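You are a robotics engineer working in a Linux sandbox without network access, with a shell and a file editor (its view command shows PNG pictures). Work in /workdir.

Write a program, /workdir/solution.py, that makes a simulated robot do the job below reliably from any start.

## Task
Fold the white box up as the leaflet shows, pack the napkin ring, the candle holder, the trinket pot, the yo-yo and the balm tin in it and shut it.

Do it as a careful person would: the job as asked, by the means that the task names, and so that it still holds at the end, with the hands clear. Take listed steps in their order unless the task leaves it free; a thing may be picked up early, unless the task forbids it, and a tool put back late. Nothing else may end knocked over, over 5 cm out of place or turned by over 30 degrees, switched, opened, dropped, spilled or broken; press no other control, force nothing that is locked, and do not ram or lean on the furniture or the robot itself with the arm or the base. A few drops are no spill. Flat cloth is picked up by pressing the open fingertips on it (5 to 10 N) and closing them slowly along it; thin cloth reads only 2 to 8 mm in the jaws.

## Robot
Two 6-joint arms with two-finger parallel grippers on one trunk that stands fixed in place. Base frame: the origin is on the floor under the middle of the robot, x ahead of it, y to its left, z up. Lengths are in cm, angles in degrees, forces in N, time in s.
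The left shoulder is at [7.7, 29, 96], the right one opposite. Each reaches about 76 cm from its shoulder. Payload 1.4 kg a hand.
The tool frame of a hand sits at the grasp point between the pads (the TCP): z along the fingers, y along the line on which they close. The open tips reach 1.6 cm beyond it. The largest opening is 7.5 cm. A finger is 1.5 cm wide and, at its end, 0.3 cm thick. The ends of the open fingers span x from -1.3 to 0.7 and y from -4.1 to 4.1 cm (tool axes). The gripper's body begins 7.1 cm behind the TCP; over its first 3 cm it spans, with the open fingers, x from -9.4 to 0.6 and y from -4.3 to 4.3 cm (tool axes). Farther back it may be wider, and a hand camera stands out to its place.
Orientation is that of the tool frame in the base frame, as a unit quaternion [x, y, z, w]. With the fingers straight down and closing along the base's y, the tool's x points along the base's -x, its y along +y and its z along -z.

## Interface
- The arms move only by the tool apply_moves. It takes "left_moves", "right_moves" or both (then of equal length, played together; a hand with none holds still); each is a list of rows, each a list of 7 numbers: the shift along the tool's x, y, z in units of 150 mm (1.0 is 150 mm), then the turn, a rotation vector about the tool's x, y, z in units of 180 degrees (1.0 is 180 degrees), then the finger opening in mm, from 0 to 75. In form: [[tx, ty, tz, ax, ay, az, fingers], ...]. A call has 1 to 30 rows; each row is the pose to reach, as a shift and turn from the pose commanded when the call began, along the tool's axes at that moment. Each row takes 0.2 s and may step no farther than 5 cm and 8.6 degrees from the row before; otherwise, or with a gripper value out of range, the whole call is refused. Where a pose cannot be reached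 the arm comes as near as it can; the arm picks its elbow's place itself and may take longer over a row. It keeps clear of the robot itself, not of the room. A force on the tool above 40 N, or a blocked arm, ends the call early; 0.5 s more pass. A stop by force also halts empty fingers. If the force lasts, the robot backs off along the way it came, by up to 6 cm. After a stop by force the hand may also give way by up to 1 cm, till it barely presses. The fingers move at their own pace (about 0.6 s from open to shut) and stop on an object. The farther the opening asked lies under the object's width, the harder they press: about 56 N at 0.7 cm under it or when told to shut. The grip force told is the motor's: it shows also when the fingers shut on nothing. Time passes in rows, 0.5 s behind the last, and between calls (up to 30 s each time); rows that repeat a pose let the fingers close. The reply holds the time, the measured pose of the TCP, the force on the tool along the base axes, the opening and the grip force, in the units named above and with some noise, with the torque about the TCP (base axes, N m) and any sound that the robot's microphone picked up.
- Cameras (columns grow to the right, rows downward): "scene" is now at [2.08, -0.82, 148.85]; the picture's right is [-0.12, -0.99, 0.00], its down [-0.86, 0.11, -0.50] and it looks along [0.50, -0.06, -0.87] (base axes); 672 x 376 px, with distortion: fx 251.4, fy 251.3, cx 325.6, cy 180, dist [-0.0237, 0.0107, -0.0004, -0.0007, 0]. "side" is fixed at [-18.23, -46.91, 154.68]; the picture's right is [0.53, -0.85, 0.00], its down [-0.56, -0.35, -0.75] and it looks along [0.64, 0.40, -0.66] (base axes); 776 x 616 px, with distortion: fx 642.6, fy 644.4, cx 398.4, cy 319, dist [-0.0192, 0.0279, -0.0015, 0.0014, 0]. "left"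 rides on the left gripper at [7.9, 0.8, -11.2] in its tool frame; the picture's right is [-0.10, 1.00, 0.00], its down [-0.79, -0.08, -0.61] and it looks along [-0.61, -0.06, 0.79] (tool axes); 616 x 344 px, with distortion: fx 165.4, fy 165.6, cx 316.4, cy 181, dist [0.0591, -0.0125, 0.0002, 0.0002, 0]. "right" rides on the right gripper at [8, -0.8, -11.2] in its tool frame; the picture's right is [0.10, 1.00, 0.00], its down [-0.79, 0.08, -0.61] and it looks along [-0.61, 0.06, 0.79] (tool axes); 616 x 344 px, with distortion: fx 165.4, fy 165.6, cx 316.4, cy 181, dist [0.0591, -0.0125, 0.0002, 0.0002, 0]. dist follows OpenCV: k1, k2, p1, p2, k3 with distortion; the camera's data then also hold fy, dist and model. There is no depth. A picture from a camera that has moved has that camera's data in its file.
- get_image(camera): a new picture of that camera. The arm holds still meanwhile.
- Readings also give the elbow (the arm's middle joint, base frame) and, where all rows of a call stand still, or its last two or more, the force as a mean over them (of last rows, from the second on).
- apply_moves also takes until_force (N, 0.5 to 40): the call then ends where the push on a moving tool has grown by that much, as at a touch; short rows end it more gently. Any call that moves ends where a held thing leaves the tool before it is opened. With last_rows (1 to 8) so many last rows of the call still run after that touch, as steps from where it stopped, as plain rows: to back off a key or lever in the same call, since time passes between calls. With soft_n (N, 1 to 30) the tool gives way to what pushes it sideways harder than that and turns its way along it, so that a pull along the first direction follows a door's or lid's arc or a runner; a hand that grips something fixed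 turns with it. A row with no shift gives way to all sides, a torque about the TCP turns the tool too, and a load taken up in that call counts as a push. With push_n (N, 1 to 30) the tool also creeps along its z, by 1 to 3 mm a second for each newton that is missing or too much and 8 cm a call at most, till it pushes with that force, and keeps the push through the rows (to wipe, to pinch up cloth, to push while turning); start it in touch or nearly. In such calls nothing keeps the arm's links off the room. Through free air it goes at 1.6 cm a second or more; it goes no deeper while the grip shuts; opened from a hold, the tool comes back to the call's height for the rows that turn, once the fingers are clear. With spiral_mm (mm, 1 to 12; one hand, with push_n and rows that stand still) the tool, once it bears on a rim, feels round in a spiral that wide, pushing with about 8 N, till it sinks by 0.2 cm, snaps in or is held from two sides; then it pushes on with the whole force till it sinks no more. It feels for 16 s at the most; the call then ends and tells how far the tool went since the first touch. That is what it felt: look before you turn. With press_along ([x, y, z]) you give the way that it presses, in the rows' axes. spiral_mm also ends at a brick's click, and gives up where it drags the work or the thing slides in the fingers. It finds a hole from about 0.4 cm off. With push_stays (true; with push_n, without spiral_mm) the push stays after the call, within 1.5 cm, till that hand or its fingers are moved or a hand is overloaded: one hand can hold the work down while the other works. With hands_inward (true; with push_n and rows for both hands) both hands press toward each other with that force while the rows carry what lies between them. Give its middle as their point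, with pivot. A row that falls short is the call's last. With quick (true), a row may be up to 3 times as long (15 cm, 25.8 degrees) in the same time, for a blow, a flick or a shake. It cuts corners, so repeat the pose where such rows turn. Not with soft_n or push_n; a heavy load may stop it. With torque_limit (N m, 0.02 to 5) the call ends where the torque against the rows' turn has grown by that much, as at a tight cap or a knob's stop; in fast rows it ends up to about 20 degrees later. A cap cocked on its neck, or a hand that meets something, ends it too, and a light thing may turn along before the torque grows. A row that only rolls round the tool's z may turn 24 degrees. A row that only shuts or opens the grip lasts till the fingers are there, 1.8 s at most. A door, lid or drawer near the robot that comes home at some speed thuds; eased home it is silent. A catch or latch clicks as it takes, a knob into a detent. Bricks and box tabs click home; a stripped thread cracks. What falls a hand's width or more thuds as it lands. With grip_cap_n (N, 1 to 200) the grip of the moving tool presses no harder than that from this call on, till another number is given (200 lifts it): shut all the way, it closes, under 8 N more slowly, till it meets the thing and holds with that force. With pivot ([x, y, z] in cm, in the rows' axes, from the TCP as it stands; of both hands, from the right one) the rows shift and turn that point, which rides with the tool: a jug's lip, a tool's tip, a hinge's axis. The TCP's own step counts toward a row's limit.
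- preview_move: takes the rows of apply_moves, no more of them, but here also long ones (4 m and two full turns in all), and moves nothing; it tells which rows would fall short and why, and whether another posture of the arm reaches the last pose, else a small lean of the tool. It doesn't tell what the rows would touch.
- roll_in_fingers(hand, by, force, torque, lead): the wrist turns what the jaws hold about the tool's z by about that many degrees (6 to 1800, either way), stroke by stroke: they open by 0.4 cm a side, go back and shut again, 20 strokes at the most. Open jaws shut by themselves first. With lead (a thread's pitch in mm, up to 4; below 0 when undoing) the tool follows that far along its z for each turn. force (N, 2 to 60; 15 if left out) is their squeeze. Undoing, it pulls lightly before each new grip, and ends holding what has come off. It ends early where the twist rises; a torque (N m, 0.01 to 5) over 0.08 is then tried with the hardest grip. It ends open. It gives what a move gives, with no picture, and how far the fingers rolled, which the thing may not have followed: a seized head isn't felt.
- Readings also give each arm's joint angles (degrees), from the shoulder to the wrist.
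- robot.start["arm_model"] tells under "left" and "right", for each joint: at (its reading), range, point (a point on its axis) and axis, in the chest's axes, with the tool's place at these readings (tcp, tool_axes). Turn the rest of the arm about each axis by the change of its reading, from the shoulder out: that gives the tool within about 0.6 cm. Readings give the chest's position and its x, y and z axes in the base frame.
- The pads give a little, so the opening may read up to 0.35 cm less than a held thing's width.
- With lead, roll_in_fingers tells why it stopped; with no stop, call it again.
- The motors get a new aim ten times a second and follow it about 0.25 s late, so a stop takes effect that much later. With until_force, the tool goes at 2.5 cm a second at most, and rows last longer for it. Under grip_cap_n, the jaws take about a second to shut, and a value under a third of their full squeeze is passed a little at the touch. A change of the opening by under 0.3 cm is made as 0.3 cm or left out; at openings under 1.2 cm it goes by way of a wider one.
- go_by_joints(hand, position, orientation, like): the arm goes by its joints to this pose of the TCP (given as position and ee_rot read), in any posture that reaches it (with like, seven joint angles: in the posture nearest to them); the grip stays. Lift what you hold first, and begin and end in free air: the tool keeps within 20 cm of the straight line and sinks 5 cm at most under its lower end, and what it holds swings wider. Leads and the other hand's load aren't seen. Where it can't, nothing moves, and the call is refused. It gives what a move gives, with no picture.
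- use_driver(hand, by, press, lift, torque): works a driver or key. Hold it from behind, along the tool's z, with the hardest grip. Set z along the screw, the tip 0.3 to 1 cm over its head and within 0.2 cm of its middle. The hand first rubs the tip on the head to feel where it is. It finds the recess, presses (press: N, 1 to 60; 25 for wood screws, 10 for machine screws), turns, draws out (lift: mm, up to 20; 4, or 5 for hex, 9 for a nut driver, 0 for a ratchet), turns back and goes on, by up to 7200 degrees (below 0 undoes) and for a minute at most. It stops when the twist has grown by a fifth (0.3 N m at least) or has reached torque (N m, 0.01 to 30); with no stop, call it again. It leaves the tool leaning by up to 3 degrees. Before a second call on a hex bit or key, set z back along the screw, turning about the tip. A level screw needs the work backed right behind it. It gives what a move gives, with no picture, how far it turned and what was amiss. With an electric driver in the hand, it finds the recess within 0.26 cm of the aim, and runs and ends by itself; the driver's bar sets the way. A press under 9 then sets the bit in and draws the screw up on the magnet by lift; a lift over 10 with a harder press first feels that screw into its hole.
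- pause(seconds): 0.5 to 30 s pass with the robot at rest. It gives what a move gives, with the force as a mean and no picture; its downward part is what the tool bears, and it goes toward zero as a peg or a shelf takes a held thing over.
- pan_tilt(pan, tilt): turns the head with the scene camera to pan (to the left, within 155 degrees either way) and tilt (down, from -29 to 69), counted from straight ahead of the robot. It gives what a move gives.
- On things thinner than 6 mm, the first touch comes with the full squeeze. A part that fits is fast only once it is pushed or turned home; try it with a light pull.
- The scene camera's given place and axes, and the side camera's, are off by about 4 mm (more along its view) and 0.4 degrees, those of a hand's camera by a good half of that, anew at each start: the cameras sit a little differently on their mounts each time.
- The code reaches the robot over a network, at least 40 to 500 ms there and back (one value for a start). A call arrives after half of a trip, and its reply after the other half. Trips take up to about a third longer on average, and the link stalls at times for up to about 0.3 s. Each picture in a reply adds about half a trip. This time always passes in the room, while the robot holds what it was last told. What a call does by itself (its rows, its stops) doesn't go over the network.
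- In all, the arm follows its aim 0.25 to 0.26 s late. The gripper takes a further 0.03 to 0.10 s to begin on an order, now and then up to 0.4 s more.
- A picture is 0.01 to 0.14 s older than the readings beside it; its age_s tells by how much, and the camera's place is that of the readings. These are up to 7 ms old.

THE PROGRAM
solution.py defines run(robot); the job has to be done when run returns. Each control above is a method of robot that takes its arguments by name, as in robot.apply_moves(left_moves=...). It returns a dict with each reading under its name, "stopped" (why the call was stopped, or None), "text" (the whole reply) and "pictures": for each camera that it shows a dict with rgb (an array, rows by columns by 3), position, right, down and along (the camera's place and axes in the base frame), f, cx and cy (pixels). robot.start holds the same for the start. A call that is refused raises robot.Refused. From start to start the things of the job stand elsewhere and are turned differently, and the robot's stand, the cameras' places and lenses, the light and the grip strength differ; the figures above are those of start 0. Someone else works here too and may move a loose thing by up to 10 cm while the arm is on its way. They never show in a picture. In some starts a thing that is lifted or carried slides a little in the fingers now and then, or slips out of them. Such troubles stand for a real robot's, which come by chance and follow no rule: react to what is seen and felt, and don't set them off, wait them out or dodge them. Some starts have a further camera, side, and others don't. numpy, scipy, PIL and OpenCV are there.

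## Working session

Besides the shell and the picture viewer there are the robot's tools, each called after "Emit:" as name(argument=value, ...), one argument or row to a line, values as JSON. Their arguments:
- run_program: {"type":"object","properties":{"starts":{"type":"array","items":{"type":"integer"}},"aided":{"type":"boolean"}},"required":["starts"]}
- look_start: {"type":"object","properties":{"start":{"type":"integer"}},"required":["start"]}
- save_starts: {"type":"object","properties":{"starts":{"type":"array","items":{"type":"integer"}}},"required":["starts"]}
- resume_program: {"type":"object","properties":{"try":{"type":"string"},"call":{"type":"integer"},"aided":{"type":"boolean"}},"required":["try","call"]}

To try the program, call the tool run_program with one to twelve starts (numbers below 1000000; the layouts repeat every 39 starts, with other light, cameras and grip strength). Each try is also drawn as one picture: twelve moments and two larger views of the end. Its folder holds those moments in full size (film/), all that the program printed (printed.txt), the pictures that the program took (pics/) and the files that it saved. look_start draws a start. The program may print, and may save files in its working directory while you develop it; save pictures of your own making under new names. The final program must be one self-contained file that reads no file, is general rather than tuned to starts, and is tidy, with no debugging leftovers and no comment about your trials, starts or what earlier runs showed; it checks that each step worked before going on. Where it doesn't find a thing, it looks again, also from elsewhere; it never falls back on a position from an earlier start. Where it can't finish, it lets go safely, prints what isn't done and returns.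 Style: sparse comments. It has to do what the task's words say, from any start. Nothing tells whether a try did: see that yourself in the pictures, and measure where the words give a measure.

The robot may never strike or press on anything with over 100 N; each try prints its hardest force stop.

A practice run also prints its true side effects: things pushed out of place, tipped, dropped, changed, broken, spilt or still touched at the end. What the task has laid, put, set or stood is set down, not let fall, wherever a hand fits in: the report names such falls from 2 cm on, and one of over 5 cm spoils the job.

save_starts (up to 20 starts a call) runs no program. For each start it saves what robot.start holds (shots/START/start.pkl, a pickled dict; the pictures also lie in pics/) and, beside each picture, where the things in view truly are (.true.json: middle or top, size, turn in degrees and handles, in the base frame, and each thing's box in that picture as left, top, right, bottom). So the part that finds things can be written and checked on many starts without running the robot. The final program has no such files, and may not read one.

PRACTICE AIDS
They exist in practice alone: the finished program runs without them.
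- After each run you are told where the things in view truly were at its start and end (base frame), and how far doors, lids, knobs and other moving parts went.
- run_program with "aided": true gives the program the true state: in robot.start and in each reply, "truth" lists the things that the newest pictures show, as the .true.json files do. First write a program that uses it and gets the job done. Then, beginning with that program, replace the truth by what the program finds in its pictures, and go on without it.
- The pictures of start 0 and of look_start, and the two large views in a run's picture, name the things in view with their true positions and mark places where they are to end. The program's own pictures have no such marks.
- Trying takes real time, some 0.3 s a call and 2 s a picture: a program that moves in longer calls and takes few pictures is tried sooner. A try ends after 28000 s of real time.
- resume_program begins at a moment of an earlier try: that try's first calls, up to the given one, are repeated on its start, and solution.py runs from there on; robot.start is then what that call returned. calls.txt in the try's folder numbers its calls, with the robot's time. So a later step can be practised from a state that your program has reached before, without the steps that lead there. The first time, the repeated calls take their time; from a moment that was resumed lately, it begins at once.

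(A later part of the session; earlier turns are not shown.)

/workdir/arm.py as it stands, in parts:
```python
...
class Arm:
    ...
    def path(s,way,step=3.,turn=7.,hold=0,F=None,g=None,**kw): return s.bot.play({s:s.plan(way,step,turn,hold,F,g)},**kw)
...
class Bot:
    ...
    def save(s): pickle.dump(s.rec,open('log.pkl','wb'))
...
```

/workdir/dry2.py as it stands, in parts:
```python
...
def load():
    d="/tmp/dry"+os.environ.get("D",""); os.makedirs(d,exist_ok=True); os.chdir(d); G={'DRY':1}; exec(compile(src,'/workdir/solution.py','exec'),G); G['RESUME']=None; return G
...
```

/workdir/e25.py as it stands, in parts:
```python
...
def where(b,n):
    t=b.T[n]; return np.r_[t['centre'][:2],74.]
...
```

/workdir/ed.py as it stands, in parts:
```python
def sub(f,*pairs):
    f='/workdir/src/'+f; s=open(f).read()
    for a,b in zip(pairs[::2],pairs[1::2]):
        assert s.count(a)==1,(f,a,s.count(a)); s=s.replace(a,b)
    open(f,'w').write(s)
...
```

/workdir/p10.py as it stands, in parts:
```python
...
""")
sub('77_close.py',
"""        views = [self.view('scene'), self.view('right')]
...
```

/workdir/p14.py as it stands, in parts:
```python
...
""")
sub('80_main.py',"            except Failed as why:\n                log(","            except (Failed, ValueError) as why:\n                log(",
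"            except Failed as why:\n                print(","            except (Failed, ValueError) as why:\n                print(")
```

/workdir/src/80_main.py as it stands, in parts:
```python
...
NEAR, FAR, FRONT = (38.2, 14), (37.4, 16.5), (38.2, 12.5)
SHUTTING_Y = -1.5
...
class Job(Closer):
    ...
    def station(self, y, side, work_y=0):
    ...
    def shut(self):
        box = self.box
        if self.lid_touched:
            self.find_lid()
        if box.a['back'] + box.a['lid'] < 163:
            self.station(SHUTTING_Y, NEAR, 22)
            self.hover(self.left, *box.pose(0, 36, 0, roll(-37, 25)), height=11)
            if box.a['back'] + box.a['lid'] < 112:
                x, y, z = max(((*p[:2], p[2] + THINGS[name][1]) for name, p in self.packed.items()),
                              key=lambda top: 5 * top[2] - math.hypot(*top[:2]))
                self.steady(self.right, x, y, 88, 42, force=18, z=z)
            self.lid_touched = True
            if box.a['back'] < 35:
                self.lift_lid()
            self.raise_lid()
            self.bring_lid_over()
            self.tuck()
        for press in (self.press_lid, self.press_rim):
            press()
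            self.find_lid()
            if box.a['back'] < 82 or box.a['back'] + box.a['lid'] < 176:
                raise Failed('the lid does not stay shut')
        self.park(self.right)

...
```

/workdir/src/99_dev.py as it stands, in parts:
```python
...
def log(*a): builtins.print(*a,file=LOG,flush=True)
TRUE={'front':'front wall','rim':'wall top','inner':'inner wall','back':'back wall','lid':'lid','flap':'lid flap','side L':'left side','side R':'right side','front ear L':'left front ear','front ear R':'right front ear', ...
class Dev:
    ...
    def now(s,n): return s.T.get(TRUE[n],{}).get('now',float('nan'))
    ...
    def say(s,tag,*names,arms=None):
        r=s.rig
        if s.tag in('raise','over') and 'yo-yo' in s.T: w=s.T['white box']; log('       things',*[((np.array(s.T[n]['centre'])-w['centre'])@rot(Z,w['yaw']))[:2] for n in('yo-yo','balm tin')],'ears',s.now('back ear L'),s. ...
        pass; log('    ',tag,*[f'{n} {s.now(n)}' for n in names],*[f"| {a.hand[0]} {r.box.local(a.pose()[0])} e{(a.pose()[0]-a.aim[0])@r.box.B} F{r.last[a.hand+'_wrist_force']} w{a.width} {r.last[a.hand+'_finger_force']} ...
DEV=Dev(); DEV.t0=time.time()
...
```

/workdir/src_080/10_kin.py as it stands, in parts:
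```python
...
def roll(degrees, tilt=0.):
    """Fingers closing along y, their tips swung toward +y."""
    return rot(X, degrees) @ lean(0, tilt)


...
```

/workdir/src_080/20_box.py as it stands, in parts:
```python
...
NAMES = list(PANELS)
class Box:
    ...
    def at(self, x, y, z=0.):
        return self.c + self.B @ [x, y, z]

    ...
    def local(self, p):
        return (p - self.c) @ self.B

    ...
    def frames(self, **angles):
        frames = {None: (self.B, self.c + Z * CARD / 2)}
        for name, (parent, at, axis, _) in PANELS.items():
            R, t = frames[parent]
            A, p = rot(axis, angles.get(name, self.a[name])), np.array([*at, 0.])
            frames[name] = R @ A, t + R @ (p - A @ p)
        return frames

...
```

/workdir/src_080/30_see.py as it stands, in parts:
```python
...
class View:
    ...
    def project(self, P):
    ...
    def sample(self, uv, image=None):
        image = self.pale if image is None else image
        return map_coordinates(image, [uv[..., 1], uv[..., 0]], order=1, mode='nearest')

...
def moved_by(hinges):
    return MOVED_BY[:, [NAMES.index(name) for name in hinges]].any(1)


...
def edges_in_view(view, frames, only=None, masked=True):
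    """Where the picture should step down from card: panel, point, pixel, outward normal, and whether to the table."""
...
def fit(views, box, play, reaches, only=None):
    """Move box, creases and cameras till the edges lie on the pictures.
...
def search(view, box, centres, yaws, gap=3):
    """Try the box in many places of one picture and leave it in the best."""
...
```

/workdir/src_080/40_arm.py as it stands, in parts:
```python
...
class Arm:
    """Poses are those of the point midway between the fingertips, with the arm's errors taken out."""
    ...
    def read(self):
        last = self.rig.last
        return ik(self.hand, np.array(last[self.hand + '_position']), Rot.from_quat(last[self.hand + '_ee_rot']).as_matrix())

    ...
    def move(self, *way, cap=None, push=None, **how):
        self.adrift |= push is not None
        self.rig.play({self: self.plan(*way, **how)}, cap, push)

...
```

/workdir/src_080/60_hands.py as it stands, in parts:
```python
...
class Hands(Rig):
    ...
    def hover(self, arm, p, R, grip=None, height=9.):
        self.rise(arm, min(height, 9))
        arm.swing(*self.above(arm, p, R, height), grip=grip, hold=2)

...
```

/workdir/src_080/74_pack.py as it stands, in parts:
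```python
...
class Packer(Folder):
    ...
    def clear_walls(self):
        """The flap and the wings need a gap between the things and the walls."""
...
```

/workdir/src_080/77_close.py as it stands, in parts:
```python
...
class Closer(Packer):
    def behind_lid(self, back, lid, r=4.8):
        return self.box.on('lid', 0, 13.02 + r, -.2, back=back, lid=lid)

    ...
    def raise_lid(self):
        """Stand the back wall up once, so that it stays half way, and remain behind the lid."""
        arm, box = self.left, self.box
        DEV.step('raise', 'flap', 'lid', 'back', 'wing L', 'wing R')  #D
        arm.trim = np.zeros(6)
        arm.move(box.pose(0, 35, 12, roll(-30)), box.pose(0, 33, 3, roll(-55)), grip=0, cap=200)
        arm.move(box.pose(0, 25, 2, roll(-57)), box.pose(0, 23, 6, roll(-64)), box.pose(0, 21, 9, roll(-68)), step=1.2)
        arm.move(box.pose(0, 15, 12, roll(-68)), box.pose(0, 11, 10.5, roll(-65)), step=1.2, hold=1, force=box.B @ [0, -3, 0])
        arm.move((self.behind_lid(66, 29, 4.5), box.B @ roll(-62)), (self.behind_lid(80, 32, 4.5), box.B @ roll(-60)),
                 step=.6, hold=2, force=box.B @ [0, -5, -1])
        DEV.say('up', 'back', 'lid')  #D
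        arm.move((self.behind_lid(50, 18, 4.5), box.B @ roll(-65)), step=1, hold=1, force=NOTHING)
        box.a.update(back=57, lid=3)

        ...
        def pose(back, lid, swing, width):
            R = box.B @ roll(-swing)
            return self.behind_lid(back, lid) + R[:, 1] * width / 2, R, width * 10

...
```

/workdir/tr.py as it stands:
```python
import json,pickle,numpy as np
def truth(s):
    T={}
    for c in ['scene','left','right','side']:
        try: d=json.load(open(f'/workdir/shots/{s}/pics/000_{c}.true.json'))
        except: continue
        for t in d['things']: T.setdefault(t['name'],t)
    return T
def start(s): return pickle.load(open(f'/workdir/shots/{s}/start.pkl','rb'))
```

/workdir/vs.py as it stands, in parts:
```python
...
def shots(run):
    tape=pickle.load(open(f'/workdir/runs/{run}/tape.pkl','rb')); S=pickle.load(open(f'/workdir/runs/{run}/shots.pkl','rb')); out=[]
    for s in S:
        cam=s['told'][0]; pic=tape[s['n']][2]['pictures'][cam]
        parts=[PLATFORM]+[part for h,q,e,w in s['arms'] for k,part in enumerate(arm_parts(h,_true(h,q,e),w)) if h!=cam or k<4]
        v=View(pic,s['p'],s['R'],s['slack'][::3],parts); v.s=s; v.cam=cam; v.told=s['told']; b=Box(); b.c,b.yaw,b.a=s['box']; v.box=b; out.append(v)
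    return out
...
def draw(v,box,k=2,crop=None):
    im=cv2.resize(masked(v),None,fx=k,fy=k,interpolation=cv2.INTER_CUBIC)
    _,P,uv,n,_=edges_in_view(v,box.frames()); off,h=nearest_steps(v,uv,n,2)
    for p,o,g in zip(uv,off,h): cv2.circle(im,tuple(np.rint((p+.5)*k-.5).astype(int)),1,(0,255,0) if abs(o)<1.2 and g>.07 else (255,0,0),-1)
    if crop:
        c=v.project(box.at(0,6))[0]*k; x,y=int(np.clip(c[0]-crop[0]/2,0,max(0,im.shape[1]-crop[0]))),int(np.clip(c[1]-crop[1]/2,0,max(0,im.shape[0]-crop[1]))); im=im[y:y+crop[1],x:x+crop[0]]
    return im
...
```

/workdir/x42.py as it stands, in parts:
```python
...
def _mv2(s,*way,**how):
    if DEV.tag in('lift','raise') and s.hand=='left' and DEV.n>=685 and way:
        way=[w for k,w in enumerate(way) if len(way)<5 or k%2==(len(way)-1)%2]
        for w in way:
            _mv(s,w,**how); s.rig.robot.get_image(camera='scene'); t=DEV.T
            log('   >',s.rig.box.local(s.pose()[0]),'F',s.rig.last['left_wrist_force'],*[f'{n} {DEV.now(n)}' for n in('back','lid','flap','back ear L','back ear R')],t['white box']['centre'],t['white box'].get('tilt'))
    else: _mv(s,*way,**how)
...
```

```bash
cd /workdir && cat vs.py | head -40; grep -n "def moved_by" -A8 src/*.py | head -14; sed -n '/^def edges_in_view/,/^def fit/p' src/30_see.py; sed -n '/def crease_play/,/^$/p' src/50_rig.py
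```

```text
# dev: load src modules, rebuild views from a run
import glob,pickle,sys
for f in sorted(glob.glob('/workdir/src/[0-7]*.py')): exec(compile(open(f).read(),f,'exec'))
import tr
from mont import *
np.set_printoptions(precision=2,suppress=True,linewidth=170)
def log(*a): print(*a)
def shots(run):
    tape=pickle.load(open(f'/workdir/runs/{run}/tape.pkl','rb')); S=pickle.load(open(f'/workdir/runs/{run}/shots.pkl','rb')); out=[]
    for s in S:
        cam=s['told'][0]; pic=tape[s['n']][2]['pictures'][cam]
        parts=[PLATFORM]+[part for h,q,e,w in s['arms'] for k,part in enumerate(arm_parts(h,_true(h,q,e),w)) if h!=cam or k<4]
        v=View(pic,s['p'],s['R'],s['slack'][::3],parts); v.s=s; v.cam=cam; v.told=s['told']; b=Box(); b.c,b.yaw,b.a=s['box']; v.box=b; out.append(v)
    return out
def masked(v):
    im=v.rgb.copy(); im[v.hidden>0]=im[v.hidden>0]*.6+[0,0,70]; return im.clip(0,255).astype(np.uint8)
def draw(v,box,k=2,crop=None):
    im=cv2.resize(masked(v),None,fx=k,fy=k,interpolation=cv2.INTER_CUBIC)
    _,P,uv,n,_=edges_in_view(v,box.frames()); off,h=nearest_steps(v,uv,n,2)
    for p,o,g in zip(uv,off,h): cv2.circle(im,tuple(np.rint((p+.5)*k-.5).astype(int)),1,(0,255,0) if abs(o)<1.2 and g>.07 else (255,0,0),-1)
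    if crop:
        c=v.project(box.at(0,6))[0]*k; x,y=int(np.clip(c[0]-crop[0]/2,0,max(0,im.shape[1]-crop[0]))),int(np.clip(c[1]-crop[1]/2,0,max(0,im.shape[0]-crop[1]))); im=im[y:y+crop[1],x:x+crop[0]]
    return im
def startview(s,cam='scene'):
    S=tr.start(s); pic=S['pictures'].get(cam)
    if pic is None: return None
    q={h:ik(h,np.array(S[h+'_position']),Rot.from_quat(S[h+'_ee_rot']).as_matrix()) for h in SIDE}
    u,_,w=np.linalg.svd(np.array([pic[k] for k in ('right','down','along')]).T)
    return View(pic,np.array(pic['position']),u@w,(.3,.3),[PLATFORM]+[p for h in q for k,p in enumerate(arm_parts(h,q[h],7.5)) if h!=cam or k<4])
IT={'napkin ring':(2.3,2.0),'candle holder':(2.7,2.1),'trinket pot':(2.2,2.2),'yo-yo':(2.5,2.2),'balm tin':(2.4,1.9)}
def _true(h,q,e):
    p,R=fk(h,q+e[:6]); t=ik(h,p+e[6:9],R); return q if t is None else t
src/30_see.py:126:def moved_by(hinges):
src/30_see.py-127-    return MOVED_BY[:, [NAMES.index(name) for name in hinges]].any(1)
src/30_see.py-128-
src/30_see.py-129-
src/30_see.py-130-def card_along(origin, P, Rs, ts):
src/30_see.py-131-    """How far along the rays through P each panel is met, with P at 1."""
src/30_see.py-132-    o = np.einsum('kij,ki->kj', Rs, origin - ts)
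src/30_see.py-133-    d = np.einsum('kij,ni->nkj', Rs, P - origin)
src/30_see.py-134-    t = -o[:, 2] / np.where(abs(d[..., 2]) < 1e-9, 1e-9, d[..., 2])
def edges_in_view(view, frames, only=None, masked=True):
    """Where the picture should step down from card: panel, point, pixel, outward normal, and whether to the table."""
    Rs, ts = (np.array([frames[n][i] for n in NAMES]) for i in (0, 1))
    pick = np.ones(len(EDGE_PANEL), bool) if only is None else only[EDGE_PANEL]
    k, crease = EDGE_PANEL[pick], EDGE_CREASE[pick]
    mid = np.einsum('nij,nj->ni', Rs[k], EDGE_AT[pick]) + ts[k]
    along = np.einsum('nij,nj->ni', Rs[k], EDGE_ALONG[pick])
    ray = mid - view.p
    depth = np.linalg.norm(ray, axis=1, keepdims=True)
    face = -Rs[k, :, 2] * np.sign(np.sum(Rs[k, :, 2] * ray, 1, keepdims=True))
    outward = np.cross(along, Rs[k, :, 2])
    across = np.cross(ray, along)
    across *= np.sign(np.sum(across * outward, 1, keepdims=True)) / (np.linalg.norm(across, axis=1, keepdims=True) + 1e-9)
    pixel = depth / view.f[0]
    P = mid + CARD / 2 * np.where(crease[:, None], across, face)
    inner = card_along(view.p, mid - across * pixel * 1.2, Rs, ts)
    outer = card_along(view.p, mid + across * (pixel * 2 + .15), Rs, ts).min(1)
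    outer[crease] = np.minimum(outer[crease], card_along(view.p, (mid + across * .3)[crease], Rs, ts).min(1))
    own = inner[np.arange(len(k)), k]
    bare = np.isinf(outer) & np.isfinite(own) & (inner.min(1) > np.where(np.isfinite(own), own, 0) - .35 / depth[:, 0])
    # against other card only a cut edge shows, as a dark strip
    strip = ~crease & (-np.sum(outward * ray, 1) > .5 * depth[:, 0]) & np.isfinite(outer) & (outer > 1 + 1 / depth[:, 0])
    strip &= np.where(k[:, None] == np.arange(len(NAMES)), np.inf, inner).min(1) > 1 - .1 / depth[:, 0]
    k, P, along, across, bare = (np.r_[a[bare | strip & np.isfinite(own)], b[strip]] for a, b in (
        (k, k), (P, mid - CARD / 2 * face), (along, along), (across, -across), (bare, bare)))
    uv, ok = view.shows(P) if masked else view.project(P)
    n = (view.project(P + .05 * along)[0] - uv)[:, ::-1] * [1, -1]
    n *= np.sign(np.sum(n * (view.project(P + .05 * across)[0] - uv), 1, keepdims=True))
    n /= np.linalg.norm(n, axis=1, keepdims=True) + 1e-9
    return k[ok], P[ok], uv[ok], n[ok], bare[ok]


def nearest_steps(view, uv, n, reach):
    """Offset along each normal to the best step down, and its height."""
    s = np.arange(-reach - 2, reach + 2.01, .5)
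    line = view.sample(uv[:, None] + s[:, None] * n[:, None])
    step, s = line[:, :-4] - line[:, 4:], s[2:-2]
    peak = (step[:, 1:-1] >= step[:, :-2]) & (step[:, 1:-1] > step[:, 2:])
    merit = np.where(peak, np.minimum(step[:, 1:-1], .35) * np.exp(-(s[1:-1] / reach) ** 2), 0)
    i, j = np.arange(len(uv)), merit.argmax(1) + 1
    a, b, c = step[i, j - 1], step[i, j], step[i, j + 1]
    return s[j] + .25 * np.clip((a - c) / np.minimum(a - 2 * b + c, -1e-6), -1, 1), b * (merit.max(1, initial=0) > 0)


def fit(views, box, play, reaches, only=None):
    def crease_play(self):
        """A pried crease's angle is only reckoned; the others are flat or have been measured."""
        return [6. if 3 < angle < 35 else 2. if abs(angle) > 3 else .2 for angle in map(self.box.a.get, NAMES[1:])]
```

```bash
cd /workdir && mv mont.py mont2.py && cat > mont.py <<'E'
import numpy as np
from PIL import Image
def mont(ims,n=3,name='m.png'):
    H=max(i.shape[0] for i in ims); W=max(i.shape[1] for i in ims)
    out=np.zeros((H*((len(ims)+n-1)//n),W*n,3),np.uint8)
    for k,i in enumerate(ims): out[H*(k//n):H*(k//n)+i.shape[0],W*(k%n):W*(k%n)+i.shape[1]]=i
    Image.fromarray(out).save(name)
E
cat > t42.py <<'E'
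from vs import *
V=[v for v in shots('083_start1200') if 418<=v.s['n']<=420]
ims=[]
for v in V:
    b=copy.deepcopy(v.box); fit([v],b,np.r_[1,1,2,[2 if abs(b.a[n])>3 else .2 for n in NAMES[1:]]],[8,5,3,2],~moved_by(['front ear L']))
    out=[]
    for a in list(range(-8,14,4))+list(range(76,104,4)):
        uv,n=edges_in_view(v,b.frames(**{'front ear L':a}),moved_by(['front ear L']))[2:4]
        st=v.sample(uv-n)-v.sample(uv+n); out.append(f"{a}:{np.sum(np.clip(st/.2,-.3,1)-.2):.1f}/{len(uv)}")
    print(v.cam,v.s['n'],*out)
    for a in (4,87):
        b.a['front ear L']=a; im=draw(v,b,3); c=v.project(b.at(-6,-8,3))[0]*3; x,y=int(max(0,c[0]-380)),int(max(0,c[1]-230)); ims.append(im[y:y+460,x:x+760])
mont(ims,2)
E
python3 t42.py
```

```text
right 419 -8:-3.9/25 -4:-1.6/19 0:2.0/18 4:2.8/16 8:1.8/18 12:-1.1/7 76:5.5/28 80:6.2/28 84:3.2/18 88:4.8/12 92:5.6/10 96:5.6/10 100:5.6/10
scene 420 -8:5.7/39 -4:6.8/35 0:7.2/30 4:7.7/26 8:6.0/16 12:3.2/7 76:0.0/0 80:0.0/0 84:0.0/0 88:0.0/0 92:0.0/0 96:0.0/0 100:0.0/0
```

View /workdir/m.png

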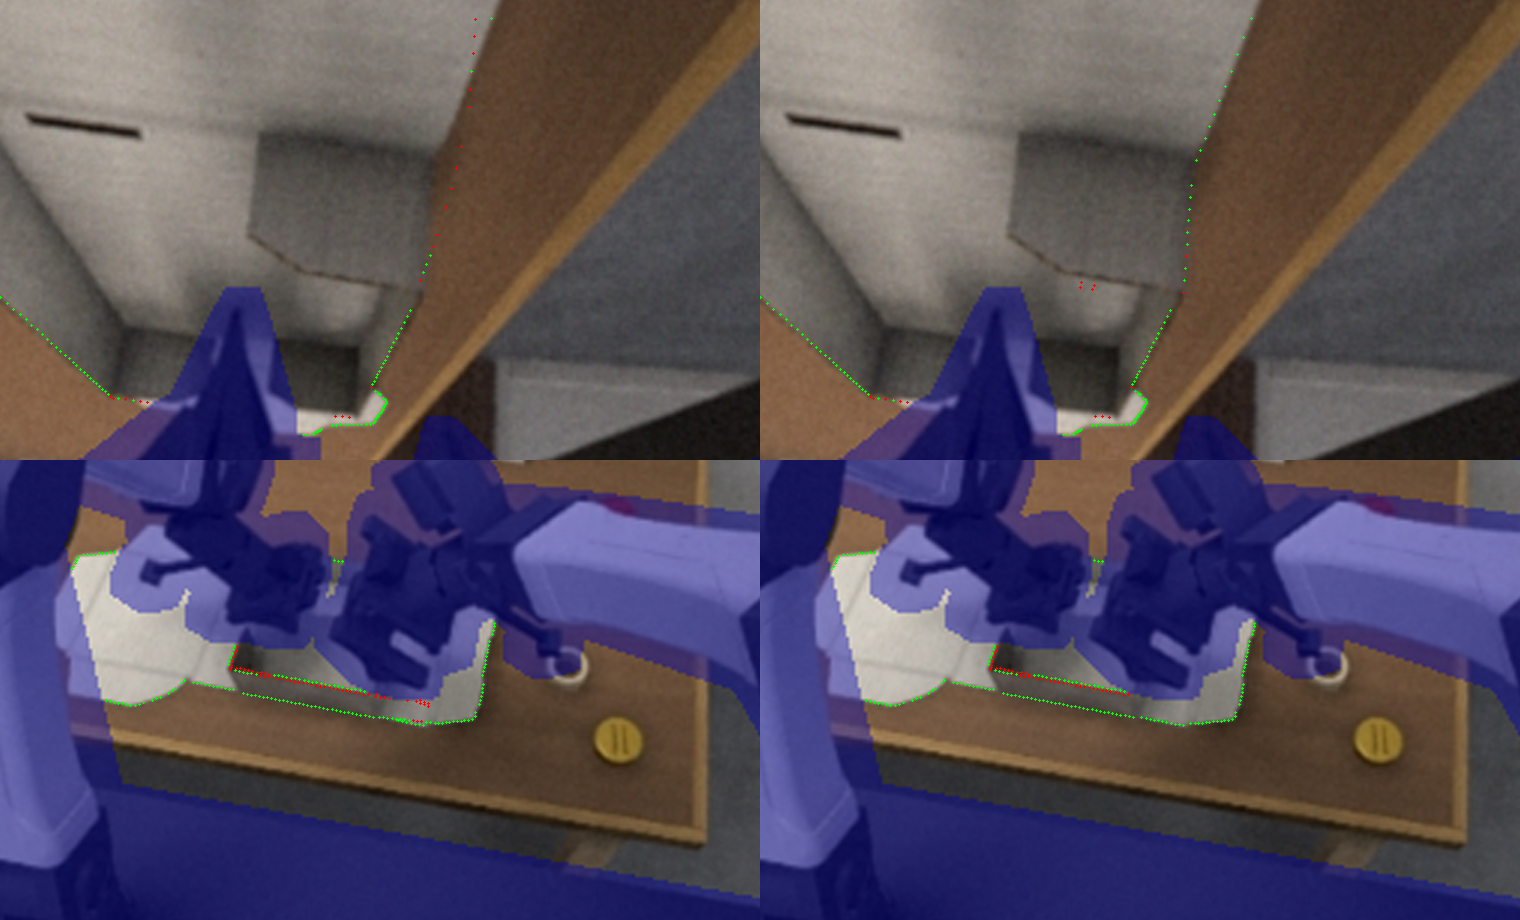

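```bash
cd /workdir && cat > t43.py <<'E'
from vs import *
import itertools,os
TRUE={'front ear L':'left front ear','front ear R':'right front ear','back ear L':'left back ear','back ear R':'right back ear'}
def curve(views,box,name,only):
    A=np.arange(-60,111,2.); S=np.zeros(len(A))
    for i,a in enumerate(A):
        fr=box.frames(**{name:a})
        for v in views:
            uv,n=edges_in_view(v,fr,only)[2:4]; st=v.sample(uv-n)-v.sample(uv+n); S[i]+=np.sum(np.clip(st/.2,-.3,1)-.2)
    return A,S
res={}
for d in sys.argv[1:]:
    d=os.path.basename(d)
    V=[v for v in shots(d) if v.s['tag'].startswith('ear ')]
    G=[]
    for v in V:
        if G and v.s['n']-G[-1][-1].s['n']==1: G[-1].append(v)
        else: G.append([v])
    for g in G:
        name=g[0].s['tag'][4:]; t=g[-1].s['T'][TRUE[name]]['now']; b=copy.deepcopy(g[0].box)
        fit(g,b,np.r_[1,1,2,[6. if 3<b.a[n]<35 else 2 if abs(b.a[n])>3 else .2 for n in NAMES[1:]]],[8,5,3,2],~moved_by([name]))
        row=[]
        for only in (moved_by([name]),moved_by([name])|(np.array(NAMES)==name.split()[0])):
            A,S=curve(g,b,name,only); a=A[S.argmax()]; near=abs(A-t)<16
            row+=[a-t,S[near].max()-S[abs(A-t)>25].max()]
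        res.setdefault((name,t>50),[]).append(row+[len(g)])
for k,r in res.items():
    r=np.array(r); print(k,len(r),'old err %.0f..%.0f margin min %.1f med %.1f | new err %.0f..%.0f margin min %.1f med %.1f'%(r[:,0].min(),r[:,0].max(),r[:,1].min(),np.median(r[:,1]),r[:,2].min(),r[:,2].max(),r[:,3].min(),np.median(r[:,3])),'with scene',(r[:,4]>1).sum())
E
time python3 t43.py runs/080_* runs/083_* runs/078_*
```

```text
('back ear L', False) 23 old err -1..1 margin min 8.7 med 11.9 | new err -1..1 margin min 9.6 med 13.7 with scene 0
('back ear L', True) 23 old err -6..-3 margin min 4.2 med 8.5 | new err -6..-3 margin min 4.2 med 10.1 with scene 0
('back ear R', False) 23 old err -1..1 margin min 19.5 med 23.2 | new err -1..1 margin min 21.1 med 24.7 with scene 0
('back ear R', True) 23 old err -4..-1 margin min 11.0 med 17.8 | new err -4..-1 margin min 11.0 med 18.3 with scene 0
('front ear L', False) 23 old err -1..3 margin min 9.6 med 17.3 | new err -1..3 margin min 10.2 med 17.6 with scene 0
('front ear L', True) 27 old err -95..-2 margin min -3.5 med 8.0 | new err -91..3 margin min -3.4 med 8.2 with scene 3
('front ear R', False) 22 old err -1..1 margin min 22.1 med 24.5 | new err -1..1 margin min 22.8 med 25.3 with scene 0
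('front ear R', True) 42 old err -5..-2 margin min 7.8 med 14.7 | new err -5..-2 margin min 8.6 med 14.8 with scene 19
real	1m18.293s
user	1m11.742s
sys	0m4.307s
```

```bash
cd /workdir && cat src/00_head.py | head -16; cat > x44.py <<'E'
_scan=scan
def scan(views, box, name, low, high, only):
    old=_scan(views, box, name, low, high, only)
    angles = np.arange(low, high + 1, 2.)
    support = np.zeros(len(angles))
    for view in views:
        others = edges_in_view(view, box.frames(), ~moved_by([name]))[2]
        for i, a in enumerate(angles):
            uv, n = edges_in_view(view, box.frames(**{name: a}), only)[2:4]
            step = view.sample(uv - n) - view.sample(uv + n)
            own = np.linalg.norm(uv[:, None] - others, axis=2).min(1, initial=9) > 2.5
            support[i] += np.sum(np.clip(step / .2, -.3, np.where(own, 1, .2)) - .2)
    t=DEV.now(name); far=abs(angles-t)>25
    log('SCAN',name.replace(' ','_'),DEV.tag.split()[0],t,old,angles[support.argmax()],round(support[abs(angles-t)<16].max(initial=-9)-support[far].max(initial=-9),1),len(views))
    return old
MAXFAIL=4
E
cat > rp.py <<'E'
import sys,os,pickle,subprocess,glob
run=sys.argv[1]; os.makedirs(f'/tmp/rp_{run}',exist_ok=True); os.chdir(f'/tmp/rp_{run}')
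src=''.join(open(f).read() for f in sorted(glob.glob('/workdir/src/[0-8]*.py')))+open('/workdir/'+sys.argv[2]).read()+f"RESUME=('{run}',9999)\nDRY=1\n"+open('/workdir/src/99_dev.py').read()
g={}; exec(compile(src,'s','exec'),g)
class R:
    class Refused(Exception): pass
g['run'](R())
E
time (printf '%s\n' 083_start1200 083_start1239 083_start303 080_start1170 080_start1179 080_start1183 080_start1186 080_start1175 | xargs -P2 -I{} python3 rp.py {} x44.py); cat /tmp/rp_*/log.txt | grep -c DIFFERS; cat /tmp/rp_*/log.txt | grep ^SCAN | python3 -c "
import sys,numpy as np
D={}
for l in sys.stdin:
    _,n,tag,t,o,w,m,k=l.split(); t,o,w,m=map(float,(t,o,w,m)); D.setdefault((n,tag,t>60),[]).append((o-t,w-t,m))
for k,r in sorted(D.items()):
    r=np.array(r); print(*k,len(r),'old %.0f..%.0f new %.0f..%.0f margin %.1f'%(r[:,0].min(),r[:,0].max(),r[:,1].min(),r[:,1].max(),r[:,2].min()))
"
```

```text
"""Fold the white mailer box, pack five round things in it and shut it.

Lengths are in cm, angles in degrees, forces in N. The box's own frame has y from
the front wall to the lid; L and R in a panel's name mean its -x and +x side.
"""
import contextlib
import copy
import itertools
import math

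import cv2
import numpy as np
from scipy.ndimage import distance_transform_edt, map_coordinates
from scipy.optimize import least_squares
from scipy.spatial import ConvexHull
from scipy.spatial.transform import Rotation as Rot
CRASH
CRASH
CRASH
The box is folded, packed and shut.
The box is folded, packed and shut.
The box is folded, packed and shut.
The box is folded, packed and shut.
The box is folded, packed and shut.
13
back_ear_L ear False 7 old -1..1 new -1..1 margin 15.0
back_ear_L ear True 7 old -6..-4 new -6..-4 margin 8.2
back_ear_L sweep False 8 old -0..2 new -0..2 margin 16.1
back_ear_R ear False 7 old -1..1 new -1..1 margin 22.7
back_ear_R ear True 7 old -3..-1 new -3..-1 margin 13.5
back_ear_R sweep False 8 old -0..1 new -0..1 margin 26.7
flap lift False 6 old -2..-1 new -2..-1 margin 29.9
flap sweep False 12 old -4..-1 new -4..-1 margin 33.9
front front False 6 old -4..-0 new -4..-0 margin 19.5
front_ear_L ear False 7 old 1..3 new 1..3 margin 12.0
front_ear_L ear True 11 old -95..-3 new -39..3 margin 0.0
front_ear_L sweep False 8 old -1..2 new -1..2 margin 13.0
front_ear_R ear False 6 old -1..1 new -1..1 margin 22.3
front_ear_R ear True 6 old -4..-2 new -4..-2 margin 12.9
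front_ear_R sweep False 8 old -1..29 new -25..1 margin 0.0
inner front False 6 old 0..8 new 0..8 margin 59.5
side_L ear True 6 old -0..2 new -0..2 margin 26.1
side_L ease True 7 old -1..1 new -1..1 margin 25.4
side_L sweep False 8 old -5..3 new -5..3 margin 71.4
side_L sweep True 8 old -2..-0 new -2..-0 margin 16.6
side_R ear True 6 old 0..1 new 0..1 margin 38.8
side_R ease True 7 old -1..1 new -1..1 margin 37.3
side_R sweep False 8 old -8..-1 new -8..-1 margin 63.9
side_R sweep True 8 old -1..0 new -1..0 margin 14.2
wing_L sweep False 6 old -4..0 new -4..0 margin 37.0
wing_L sweep True 6 old -2..-0 new -2..-0 margin 31.1
wing_R sweep False 6 old -4..-2 new -4..-2 margin 37.0
wing_R sweep True 6 old -2..-0 new -2..-0 margin 24.1
real	3m1.245s
user	5m26.689s
sys	0m3.638s
```

```bash
cd /workdir && grep -h "^SCAN front_ear_L ear" /tmp/rp_083_start1200/log.txt; grep -H "^SCAN front_ear_R sweep" /tmp/rp_*/log.txt | cut -d_ -f3-; grep -c DIFFERS /tmp/rp_*/log.txt | tr '\n' ' '; sed -n '/def check_box/,/^$/p' src/*.py
```

```text
SCAN front_ear_L ear -41.0 -40.0 -40.0 19.6 1
SCAN front_ear_L ear 87.4 4.0 90.0 7.8 2
SCAN front_ear_L ear 87.4 2.0 54.0 0.0 1
SCAN front_ear_L ear 93.2 4.0 94.0 7.9 2
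SCAN front_ear_L ear 93.2 0.0 54.0 0.0 1
SCAN front_ear_L ear 98.8 4.0 100.0 7.0 2
start1170/log.txt:SCAN front_ear_R sweep -35.3 -36.0 -36.0 17.6 1
start1175/log.txt:SCAN front_ear_R sweep -34.6 -34.0 -34.0 16.6 1
start1179/log.txt:SCAN front_ear_R sweep -34.3 -34.0 -34.0 17.3 1
start1183/log.txt:SCAN front_ear_R sweep -33.1 -32.0 -32.0 15.4 1
start1186/log.txt:SCAN front_ear_R sweep -35.0 -34.0 -34.0 15.9 1
start1200/log.txt:SCAN front_ear_R sweep -34.8 -6.0 -60.0 0.0 1
start1239/log.txt:SCAN front_ear_R sweep -33.6 -34.0 -34.0 8.1 1
start303/log.txt:SCAN front_ear_R sweep -35.5 -36.0 -36.0 18.6 1
/tmp/rp_080_start1170/log.txt:1 /tmp/rp_080_start1175/log.txt:1 /tmp/rp_080_start1179/log.txt:1 /tmp/rp_080_start1183/log.txt:2 /tmp/rp_080_start1186/log.txt:5 /tmp/rp_083_start1200/log.txt:1 /tmp/rp_083_start1239/log.txt:2 /tmp/rp_083_start303/log.txt:0     def check_box(self, *cameras, loose=None):
        self.loose = loose or self.loose
        if self.look(*cameras, loose=loose) > 2:
            raise Moved('the box has moved')
```

```bash
cd /workdir && cat > t45.py <<'E'
import pickle,sys,glob,re,numpy as np
for d in sys.argv[1:]:
    T=pickle.load(open(d+'/tape.pkl','rb')); L=open(d+'/log.txt').read()
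    st=[(int(m.group(2)),m.group(1)) for m in re.finditer(r'^== (.*) #(\d+) t=',L,re.M)]
    tag=lambda n:[t for k,t in st if k<n][-1]
    for n,(name,kw,r) in enumerate(T):
        if name=='apply_moves' and 'left_moves' in kw and tag(n).startswith('pry'):
            m=np.array(kw['left_moves'])
            if m[-1,6]==0 and T[n-1][1].get('left_moves') and T[n-1][1]['left_moves'][-1][6]>0:
                p=T[n-1][2]
                print(d[-4:],tag(n)[4:].ljust(7),'before',p['left_wrist_force'],p['left_width'],'after',r['left_wrist_force'],r['left_width'],r['left_finger_force'],(r['stopped'] or '')[:17])
E
python3 t45.py runs/083_* runs/080_* > /tmp/p.txt; grep stopped /tmp/p.txt; echo; grep -v stopped /tmp/p.txt | python3 -c "
import sys,re,numpy as np
D={}
for l in sys.stdin:
    b=eval(re.search(r'before (\[.*?\])',l).group(1)); a=eval(re.search(r'after (\[.*?\])',l).group(1)); D.setdefault(l[5:12],[]).append((b[2],np.linalg.norm(a)))
for k,r in D.items(): r=np.array(r); print(k,len(r),'before z',np.percentile(r[:,0],[0,50,100]),'after',np.percentile(r[:,1],[0,50,100]).round())
"; grep '^1200' /tmp/p.txt | grep -v stopped
```

```text
1200 side L  before [1.0, -1.1, 26.8] 6.29 after [-0.9, -0.7, 5.2] 5.78 0.0 stopped in row 2 
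1200 side L  before [2.2, -0.9, 28.3] 6.1 after [-2.0, -0.2, 5.0] 5.15 3.7 stopped in row 7 
1200 side L  before [2.6, 0.4, 28.3] 6.16 after [-2.3, -0.1, 4.3] 5.62 0.0 stopped in row 3 
1200 side L  before [1.9, -1.0, 27.6] 6.12 after [-1.4, -0.1, 5.0] 5.6 0.1 stopped in row 3 
t303 side L  before [2.3, -1.8, 27.3] 6.15 after [-1.4, -0.6, 3.6] 5.67 1.0 stopped in row 2 
1173 side L  before [2.6, -0.1, 24.5] 6.27 after [-0.6, -0.2, 6.5] 4.9 0.1 stopped in row 6 
1183 side L  before [2.2, -0.5, 25.2] 6.25 after [0.2, -2.3, 5.5] 4.91 0.0 stopped in row 5 
1183 side L  before [3.5, -1.6, 28.6] 6.25 after [0.7, -2.5, 9.8] 5.4 0.1 stopped in row 5 
1186 side R  before [-4.8, 0.6, 25.0] 6.1 after [-1.8, 1.9, 3.7] 4.7 3.0 stopped in row 6 

inner   30 before z [23.1 25.8 28.4] after [18. 22. 24.]
side R  16 before z [21.2  23.85 26.9 ] after [15. 20. 22.]
side L  24 before z [15.6 23.1 28. ] after [13. 20. 29.]
flap    17 before z [19.2 21.6 25.4] after [16. 19. 25.]
wing R  15 before z [21.  23.4 25. ] after [15. 20. 21.]
wing L  24 before z [17.8  22.05 27.1 ] after [15. 19. 25.]
1200 inner   before [1.0, 4.8, 27.1] 6.04 after [3.2, -2.7, 22.7] 4.98 8.1 
1200 inner   before [1.6, 2.2, 26.0] 6.16 after [2.5, -3.0, 23.3] 4.79 7.4 
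1200 side R  before [-4.1, -1.1, 26.9] 6.27 after [-2.2, 0.1, 20.2] 4.64 7.9 
1200 side L  before [2.8, -0.6, 28.0] 6.16 after [-4.2, -4.6, 28.7] 5.07 14.5 
```

```bash
cd /workdir && cp -r src src_082 && python3 - <<'E'
from ed import *
sub('77_close.py',"""        arm.move(box.pose(0, 15, 12, roll(-68)), box.pose(0, 11, 10.5, roll(-65)), step=1.2, hold=1, force=box.B @ [0, -3, 0])
        arm.move((self.behind_lid(66""","""        arm.move(box.pose(0, 17.3, 13, roll(-68)), box.pose(0, 12, 15.5, roll(-66)), step=1.2, hold=1)
        DEV.say('arc', 'back', 'lid', arms=[arm])  #D
        # sliding toward the crease while it pushes, the finger would fold the lid and hook the wings on the ears
        arm.move(box.pose(0, 15.5, 12, roll(-68)), (self.behind_lid(50, 18, 4.5), box.B @ roll(-65)), step=1.2)
        arm.move((self.behind_lid(66""")
sub('80_main.py',"""            self.station(SHUTTING_Y, NEAR, 22)
            self.hover(self.left""","""            self.station(SHUTTING_Y, NEAR, 22)
            if self.lid_touched and box.a['back'] + box.a['lid'] < 112:
                self.clear_walls()
            self.hover(self.left""")
E
cat > x43.py <<'E'
STOP='zz'
_mv=Arm.move
def _mv2(s,*way,**how):
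    _mv(s,*way,**how)
    if DEV.tag in('raise',) and s.hand=='left' and DEV.n>=685 and way:
        t=DEV.T
        log('   >',s.rig.box.local(s.pose()[0]),'F',s.rig.last['left_wrist_force'],*[f'{n} {DEV.now(n)}' for n in('back','lid','flap','back ear L','back ear R')],t['white box']['centre'])
Arm.move=_mv2
E
./build.sh x43.py 083_start303 685
```

```text
(no output)
```

Emit:
resume_program(
  try="083_start303",
  call=685,
  aided=true,
)

```text
start 303: the program ran to its end; ended at 1618 s after 254 calls; force stops 0; side effects: none; picture: runs/086_start303/film.png
truly, at the start (base frame, cm): white box middle [41.0, 31.3, 74.1], turned -14.0 degrees; napkin ring middle [34.5, 0.0, 75.0], turned 175.0 degrees; white box inside top [41.1, 31.5, 74.3], turned -14.0 degrees; candle holder middle [55.1, 3.8, 75.0], turned 3.0 degrees; trinket pot middle [45.8, 2.7, 75.1], turned -93.0 degrees; yo-yo middle [61.5, -9.4, 75.1], turned 109.0 degrees; balm tin middle [32.7, -11.5, 74.9], turned 7.0 degrees; white box wall top middle [37.8, 18.3, 74.1], turned to -0.0 degrees (shut 90.0, open 0.0); white box front wall middle [38.5, 21.1, 74.1], turned to -0.0 degrees (shut 90.0, open 0.0); white box left front ear middle [28.6, 23.6, 74.1], turned to -0.0 degrees (shut 90.0, open 0.0); white box inner wall middle [37.1, 15.6, 74.1], turned to -0.0 degrees (shut 90.0, open 0.0); white box left side middle [31.1, 33.8, 74.1], turned to -0.0 degrees (shut 90.0, open 0.0); white box right front ear middle [48.4, 18.6, 74.1], turned to -0.0 degrees (shut 90.0, open 0.0); white box right side middle [51.0, 28.8, 74.1], turned to -0.0 degrees (shut 90.0, open 0.0); white box back wall middle [43.6, 41.5, 74.1], turned to -0.0 degrees (shut 90.0, open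 0.0); white box left back ear middle [33.7, 43.9, 74.1], turned to 0.0 degrees (shut 90.0, open 0.0)
truly, at the end (base frame, cm): white box middle [39.1, -2.3, 74.1], turned -1.0 degrees; napkin ring middle [35.2, -5.5, 75.3], turned -144.0 degrees; white box inside top [39.1, -2.1, 74.3], turned -1.0 degrees; candle holder middle [42.9, -5.2, 75.3], turned 47.0 degrees; trinket pot middle [39.3, -0.9, 75.4], turned -40.0 degrees; yo-yo middle [34.7, -0.1, 75.4], turned 177.0 degrees; balm tin middle [43.5, 1.0, 75.2], turned 49.0 degrees; white box wall top middle [38.9, -9.9, 79.2], turned to 91.1 degrees (shut 90.0, open 0.0); white box front wall middle [38.9, -10.2, 76.7], turned to 89.5 degrees (shut 90.0, open 0.0); white box inner wall middle [38.9, -9.6, 76.7], turned to 89.2 degrees (shut 90.0, open 0.0); white box lid flap middle [39.0, -9.1, 77.2], turned to 86.1 degrees (shut 90.0, open 0.0)
truly, parts that move: white box wall top turns from 90 (shut) to 0 (open) degrees: -0 at the start, -0 to 91.2 on the way, 91.1 at the end; white box front wall turns from 90 (shut) to 0 (open) degrees: -0 at the start, -0 to 90.5 on the way, 89.5 at the end; white box left front ear turns from 90 (shut) to 0 (open) degrees: -0 at the start, -0 to 89.6 on the way, 89.6 at the end; white box inner wall turns from 90 (shut) to 0 (open) degrees: -0 at the start, -0 to 95 on the way, 89.2 at the end; white box left side turns from 90 (shut) to 0 (open) degrees: -0 at the start, -0 to 89.4 on the way, 89.3 at the end; white box right front ear turns from 90 (shut) to 0 (open) degrees: -0 at the start, -0 to 89.6 on the way, 89.6 at the end; white box right side turns from 90 (shut) to 0 (open) degrees: -0 at the start, -0 to 89.4 on the way, 89.3 at the end; white box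 back wall turns from 90 (shut) to 0 (open) degrees: -0 at the start, -0 to 90.5 on the way, 87.5 at the end
The box is folded, packed and shut.
```

```bash
cd /workdir; d=$(ls -d runs/086*); awk '/^== lift/{p=1} /^== tuck/{p=0} p' $d/log.txt | cut -c1-140 | head -30; grep FAILED $d/log.txt | cut -c1-80
```

```text
== lift #683 t=1114 real=33
   #685 look l 0.72/83 moved 0.49 [38.63 -1.08] 0.1 err [-0.37  0.22] 0.1 | flap 46 (46.4)
     pinched flap 44.6 | l [ 0.08 29.49  1.91] e[0.08 0.01 0.05] F[0.9, 0.3, 2.6] w0.25 22.1 
     lifted back 34.7 lid -0.1 flap 33.1 | l [ 0.4  15.57 19.59] e[ 0.4  -0.47 -0.16] F[-1.9, 4.1, -4.3] w0.25 21.2 
== raise #692 t=1162 real=94
   > [-0.07 32.92  2.77] F [-3.7, -2.8, 1.1] back 9.9 lid -0.1 flap 41.0 back ear L 83.8 back ear R 87.2 [38.9, -1.1, 74.1]
   > [-0.17 21.04  8.64] F [0.8, 0.9, -2.7] back 9.9 lid 20.8 flap 41.0 back ear L 83.8 back ear R 87.2 [38.9, -1.1, 74.1]
   > [-0.02 12.08 15.41] F [4.8, 2.8, -1.1] back 9.9 lid 54.2 flap 41.0 back ear L 84.2 back ear R 87.2 [38.9, -1.1, 74.1]
       things [-3.21  5.36] [3.88 4.43] ears 84.2 87.2 wings 95.5 97.4 box [38.9, -1.1, 74.1] 1.0 0
     arc back 9.9 lid 54.2 | l [-0.02 12.08 15.41] e[-0.02  0.08 -0.09] F[4.8, 2.8, -1.1] w0.0 40.8 
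   > [-0.17 13.11  7.94] F [-0.3, 2.1, 1.8] back 35.5 lid 43.9 flap 41.0 back ear L 84.2 back ear R 87.2 [38.9, -1.1, 74.1]
   > [-0.31  7.87  9.44] F [3.5, 20.3, 6.9] back 44.9 lid 71.1 flap 41.0 back ear L 84.2 back ear R 87.2 [39.1, -1.8, 74.1]
       things [-3.31  5.26] [3.88 4.43] ears 84.2 87.2 wings 96.1 97.3 box [39.1, -1.8, 74.1] 1.0 0
     up back 44.9 lid 71.1 | l [-0.31  7.87  9.44] e[-0.31  0.58  0.  ] F[3.5, 20.3, 6.9] w0.0 41.3 | r [-0.28  1.    2.44] e[-0.04 -0.46 -0
   > [ 0.12 12.95  8.04] F [-5.0, -1.5, 1.3] back 44.9 lid 48.4 flap 41.0 back ear L 85.6 back ear R 87.2 [39.1, -1.8, 74.1]
== over #698 t=1180 real=127
       things [-4.4  2.1] [4.7 2.7] ears 124.9 122.0 wings 96.2 97.5 box [39.1, -1.7, 74.1] 0.0 0
     (85, 25, 60, 6.6) back 57.6 lid 64.8 | l [-0.23  8.42  7.09] e[-0.23 -0.13  0.12] F[3.0, 5.1, -1.7] w6.57 0.0 | r [ 0.27 -8.46  4.19] e
       things [-4.83  1.42] [5.16 2.19] ears 89.4 93.1 wings 95.6 97.4 box [39.3, -1.6, 74.1] -1.0 0
     (90, 42, 56, 6.6) back 78.0 lid 57.2 | l [0.19 6.35 6.57] e[ 0.19 -0.34  0.33] F[-5.4, 2.6, 3.4] w6.59 0.6 | r [ 0.25 -8.43  4.16] e[ 0
       things [-4.83  1.42] [5.16 2.19] ears 89.3 89.3 wings 95.5 97.4 box [39.3, -1.6, 74.1] -1.0 0
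     (90, 55, 47, 6) back 85.0 lid 60.1 | l [0.21 5.85 6.15] e[ 0.21 -0.28  0.16] F[2.6, 1.0, -1.6] w6.01 0.3 | r [ 0.24 -8.43  4.16] e[ 0.2
   lid 172.70000000000002 86 (86.4) 63 (62.4) 41 (41.0)
   lid 172.70000000000002 86 (86.4) 63 (62.4) 41 (41.0)
  FAILED Moved('the trinket pot is not in the fingers')
  FAILED Moved('the candle holder has slipped out')
  FAILED Blocked('stopped in row 2 (left hand): the force on the tool passed its
  FAILED Failed('something is under the lid')
  FAILED Failed('something is under the lid')
```

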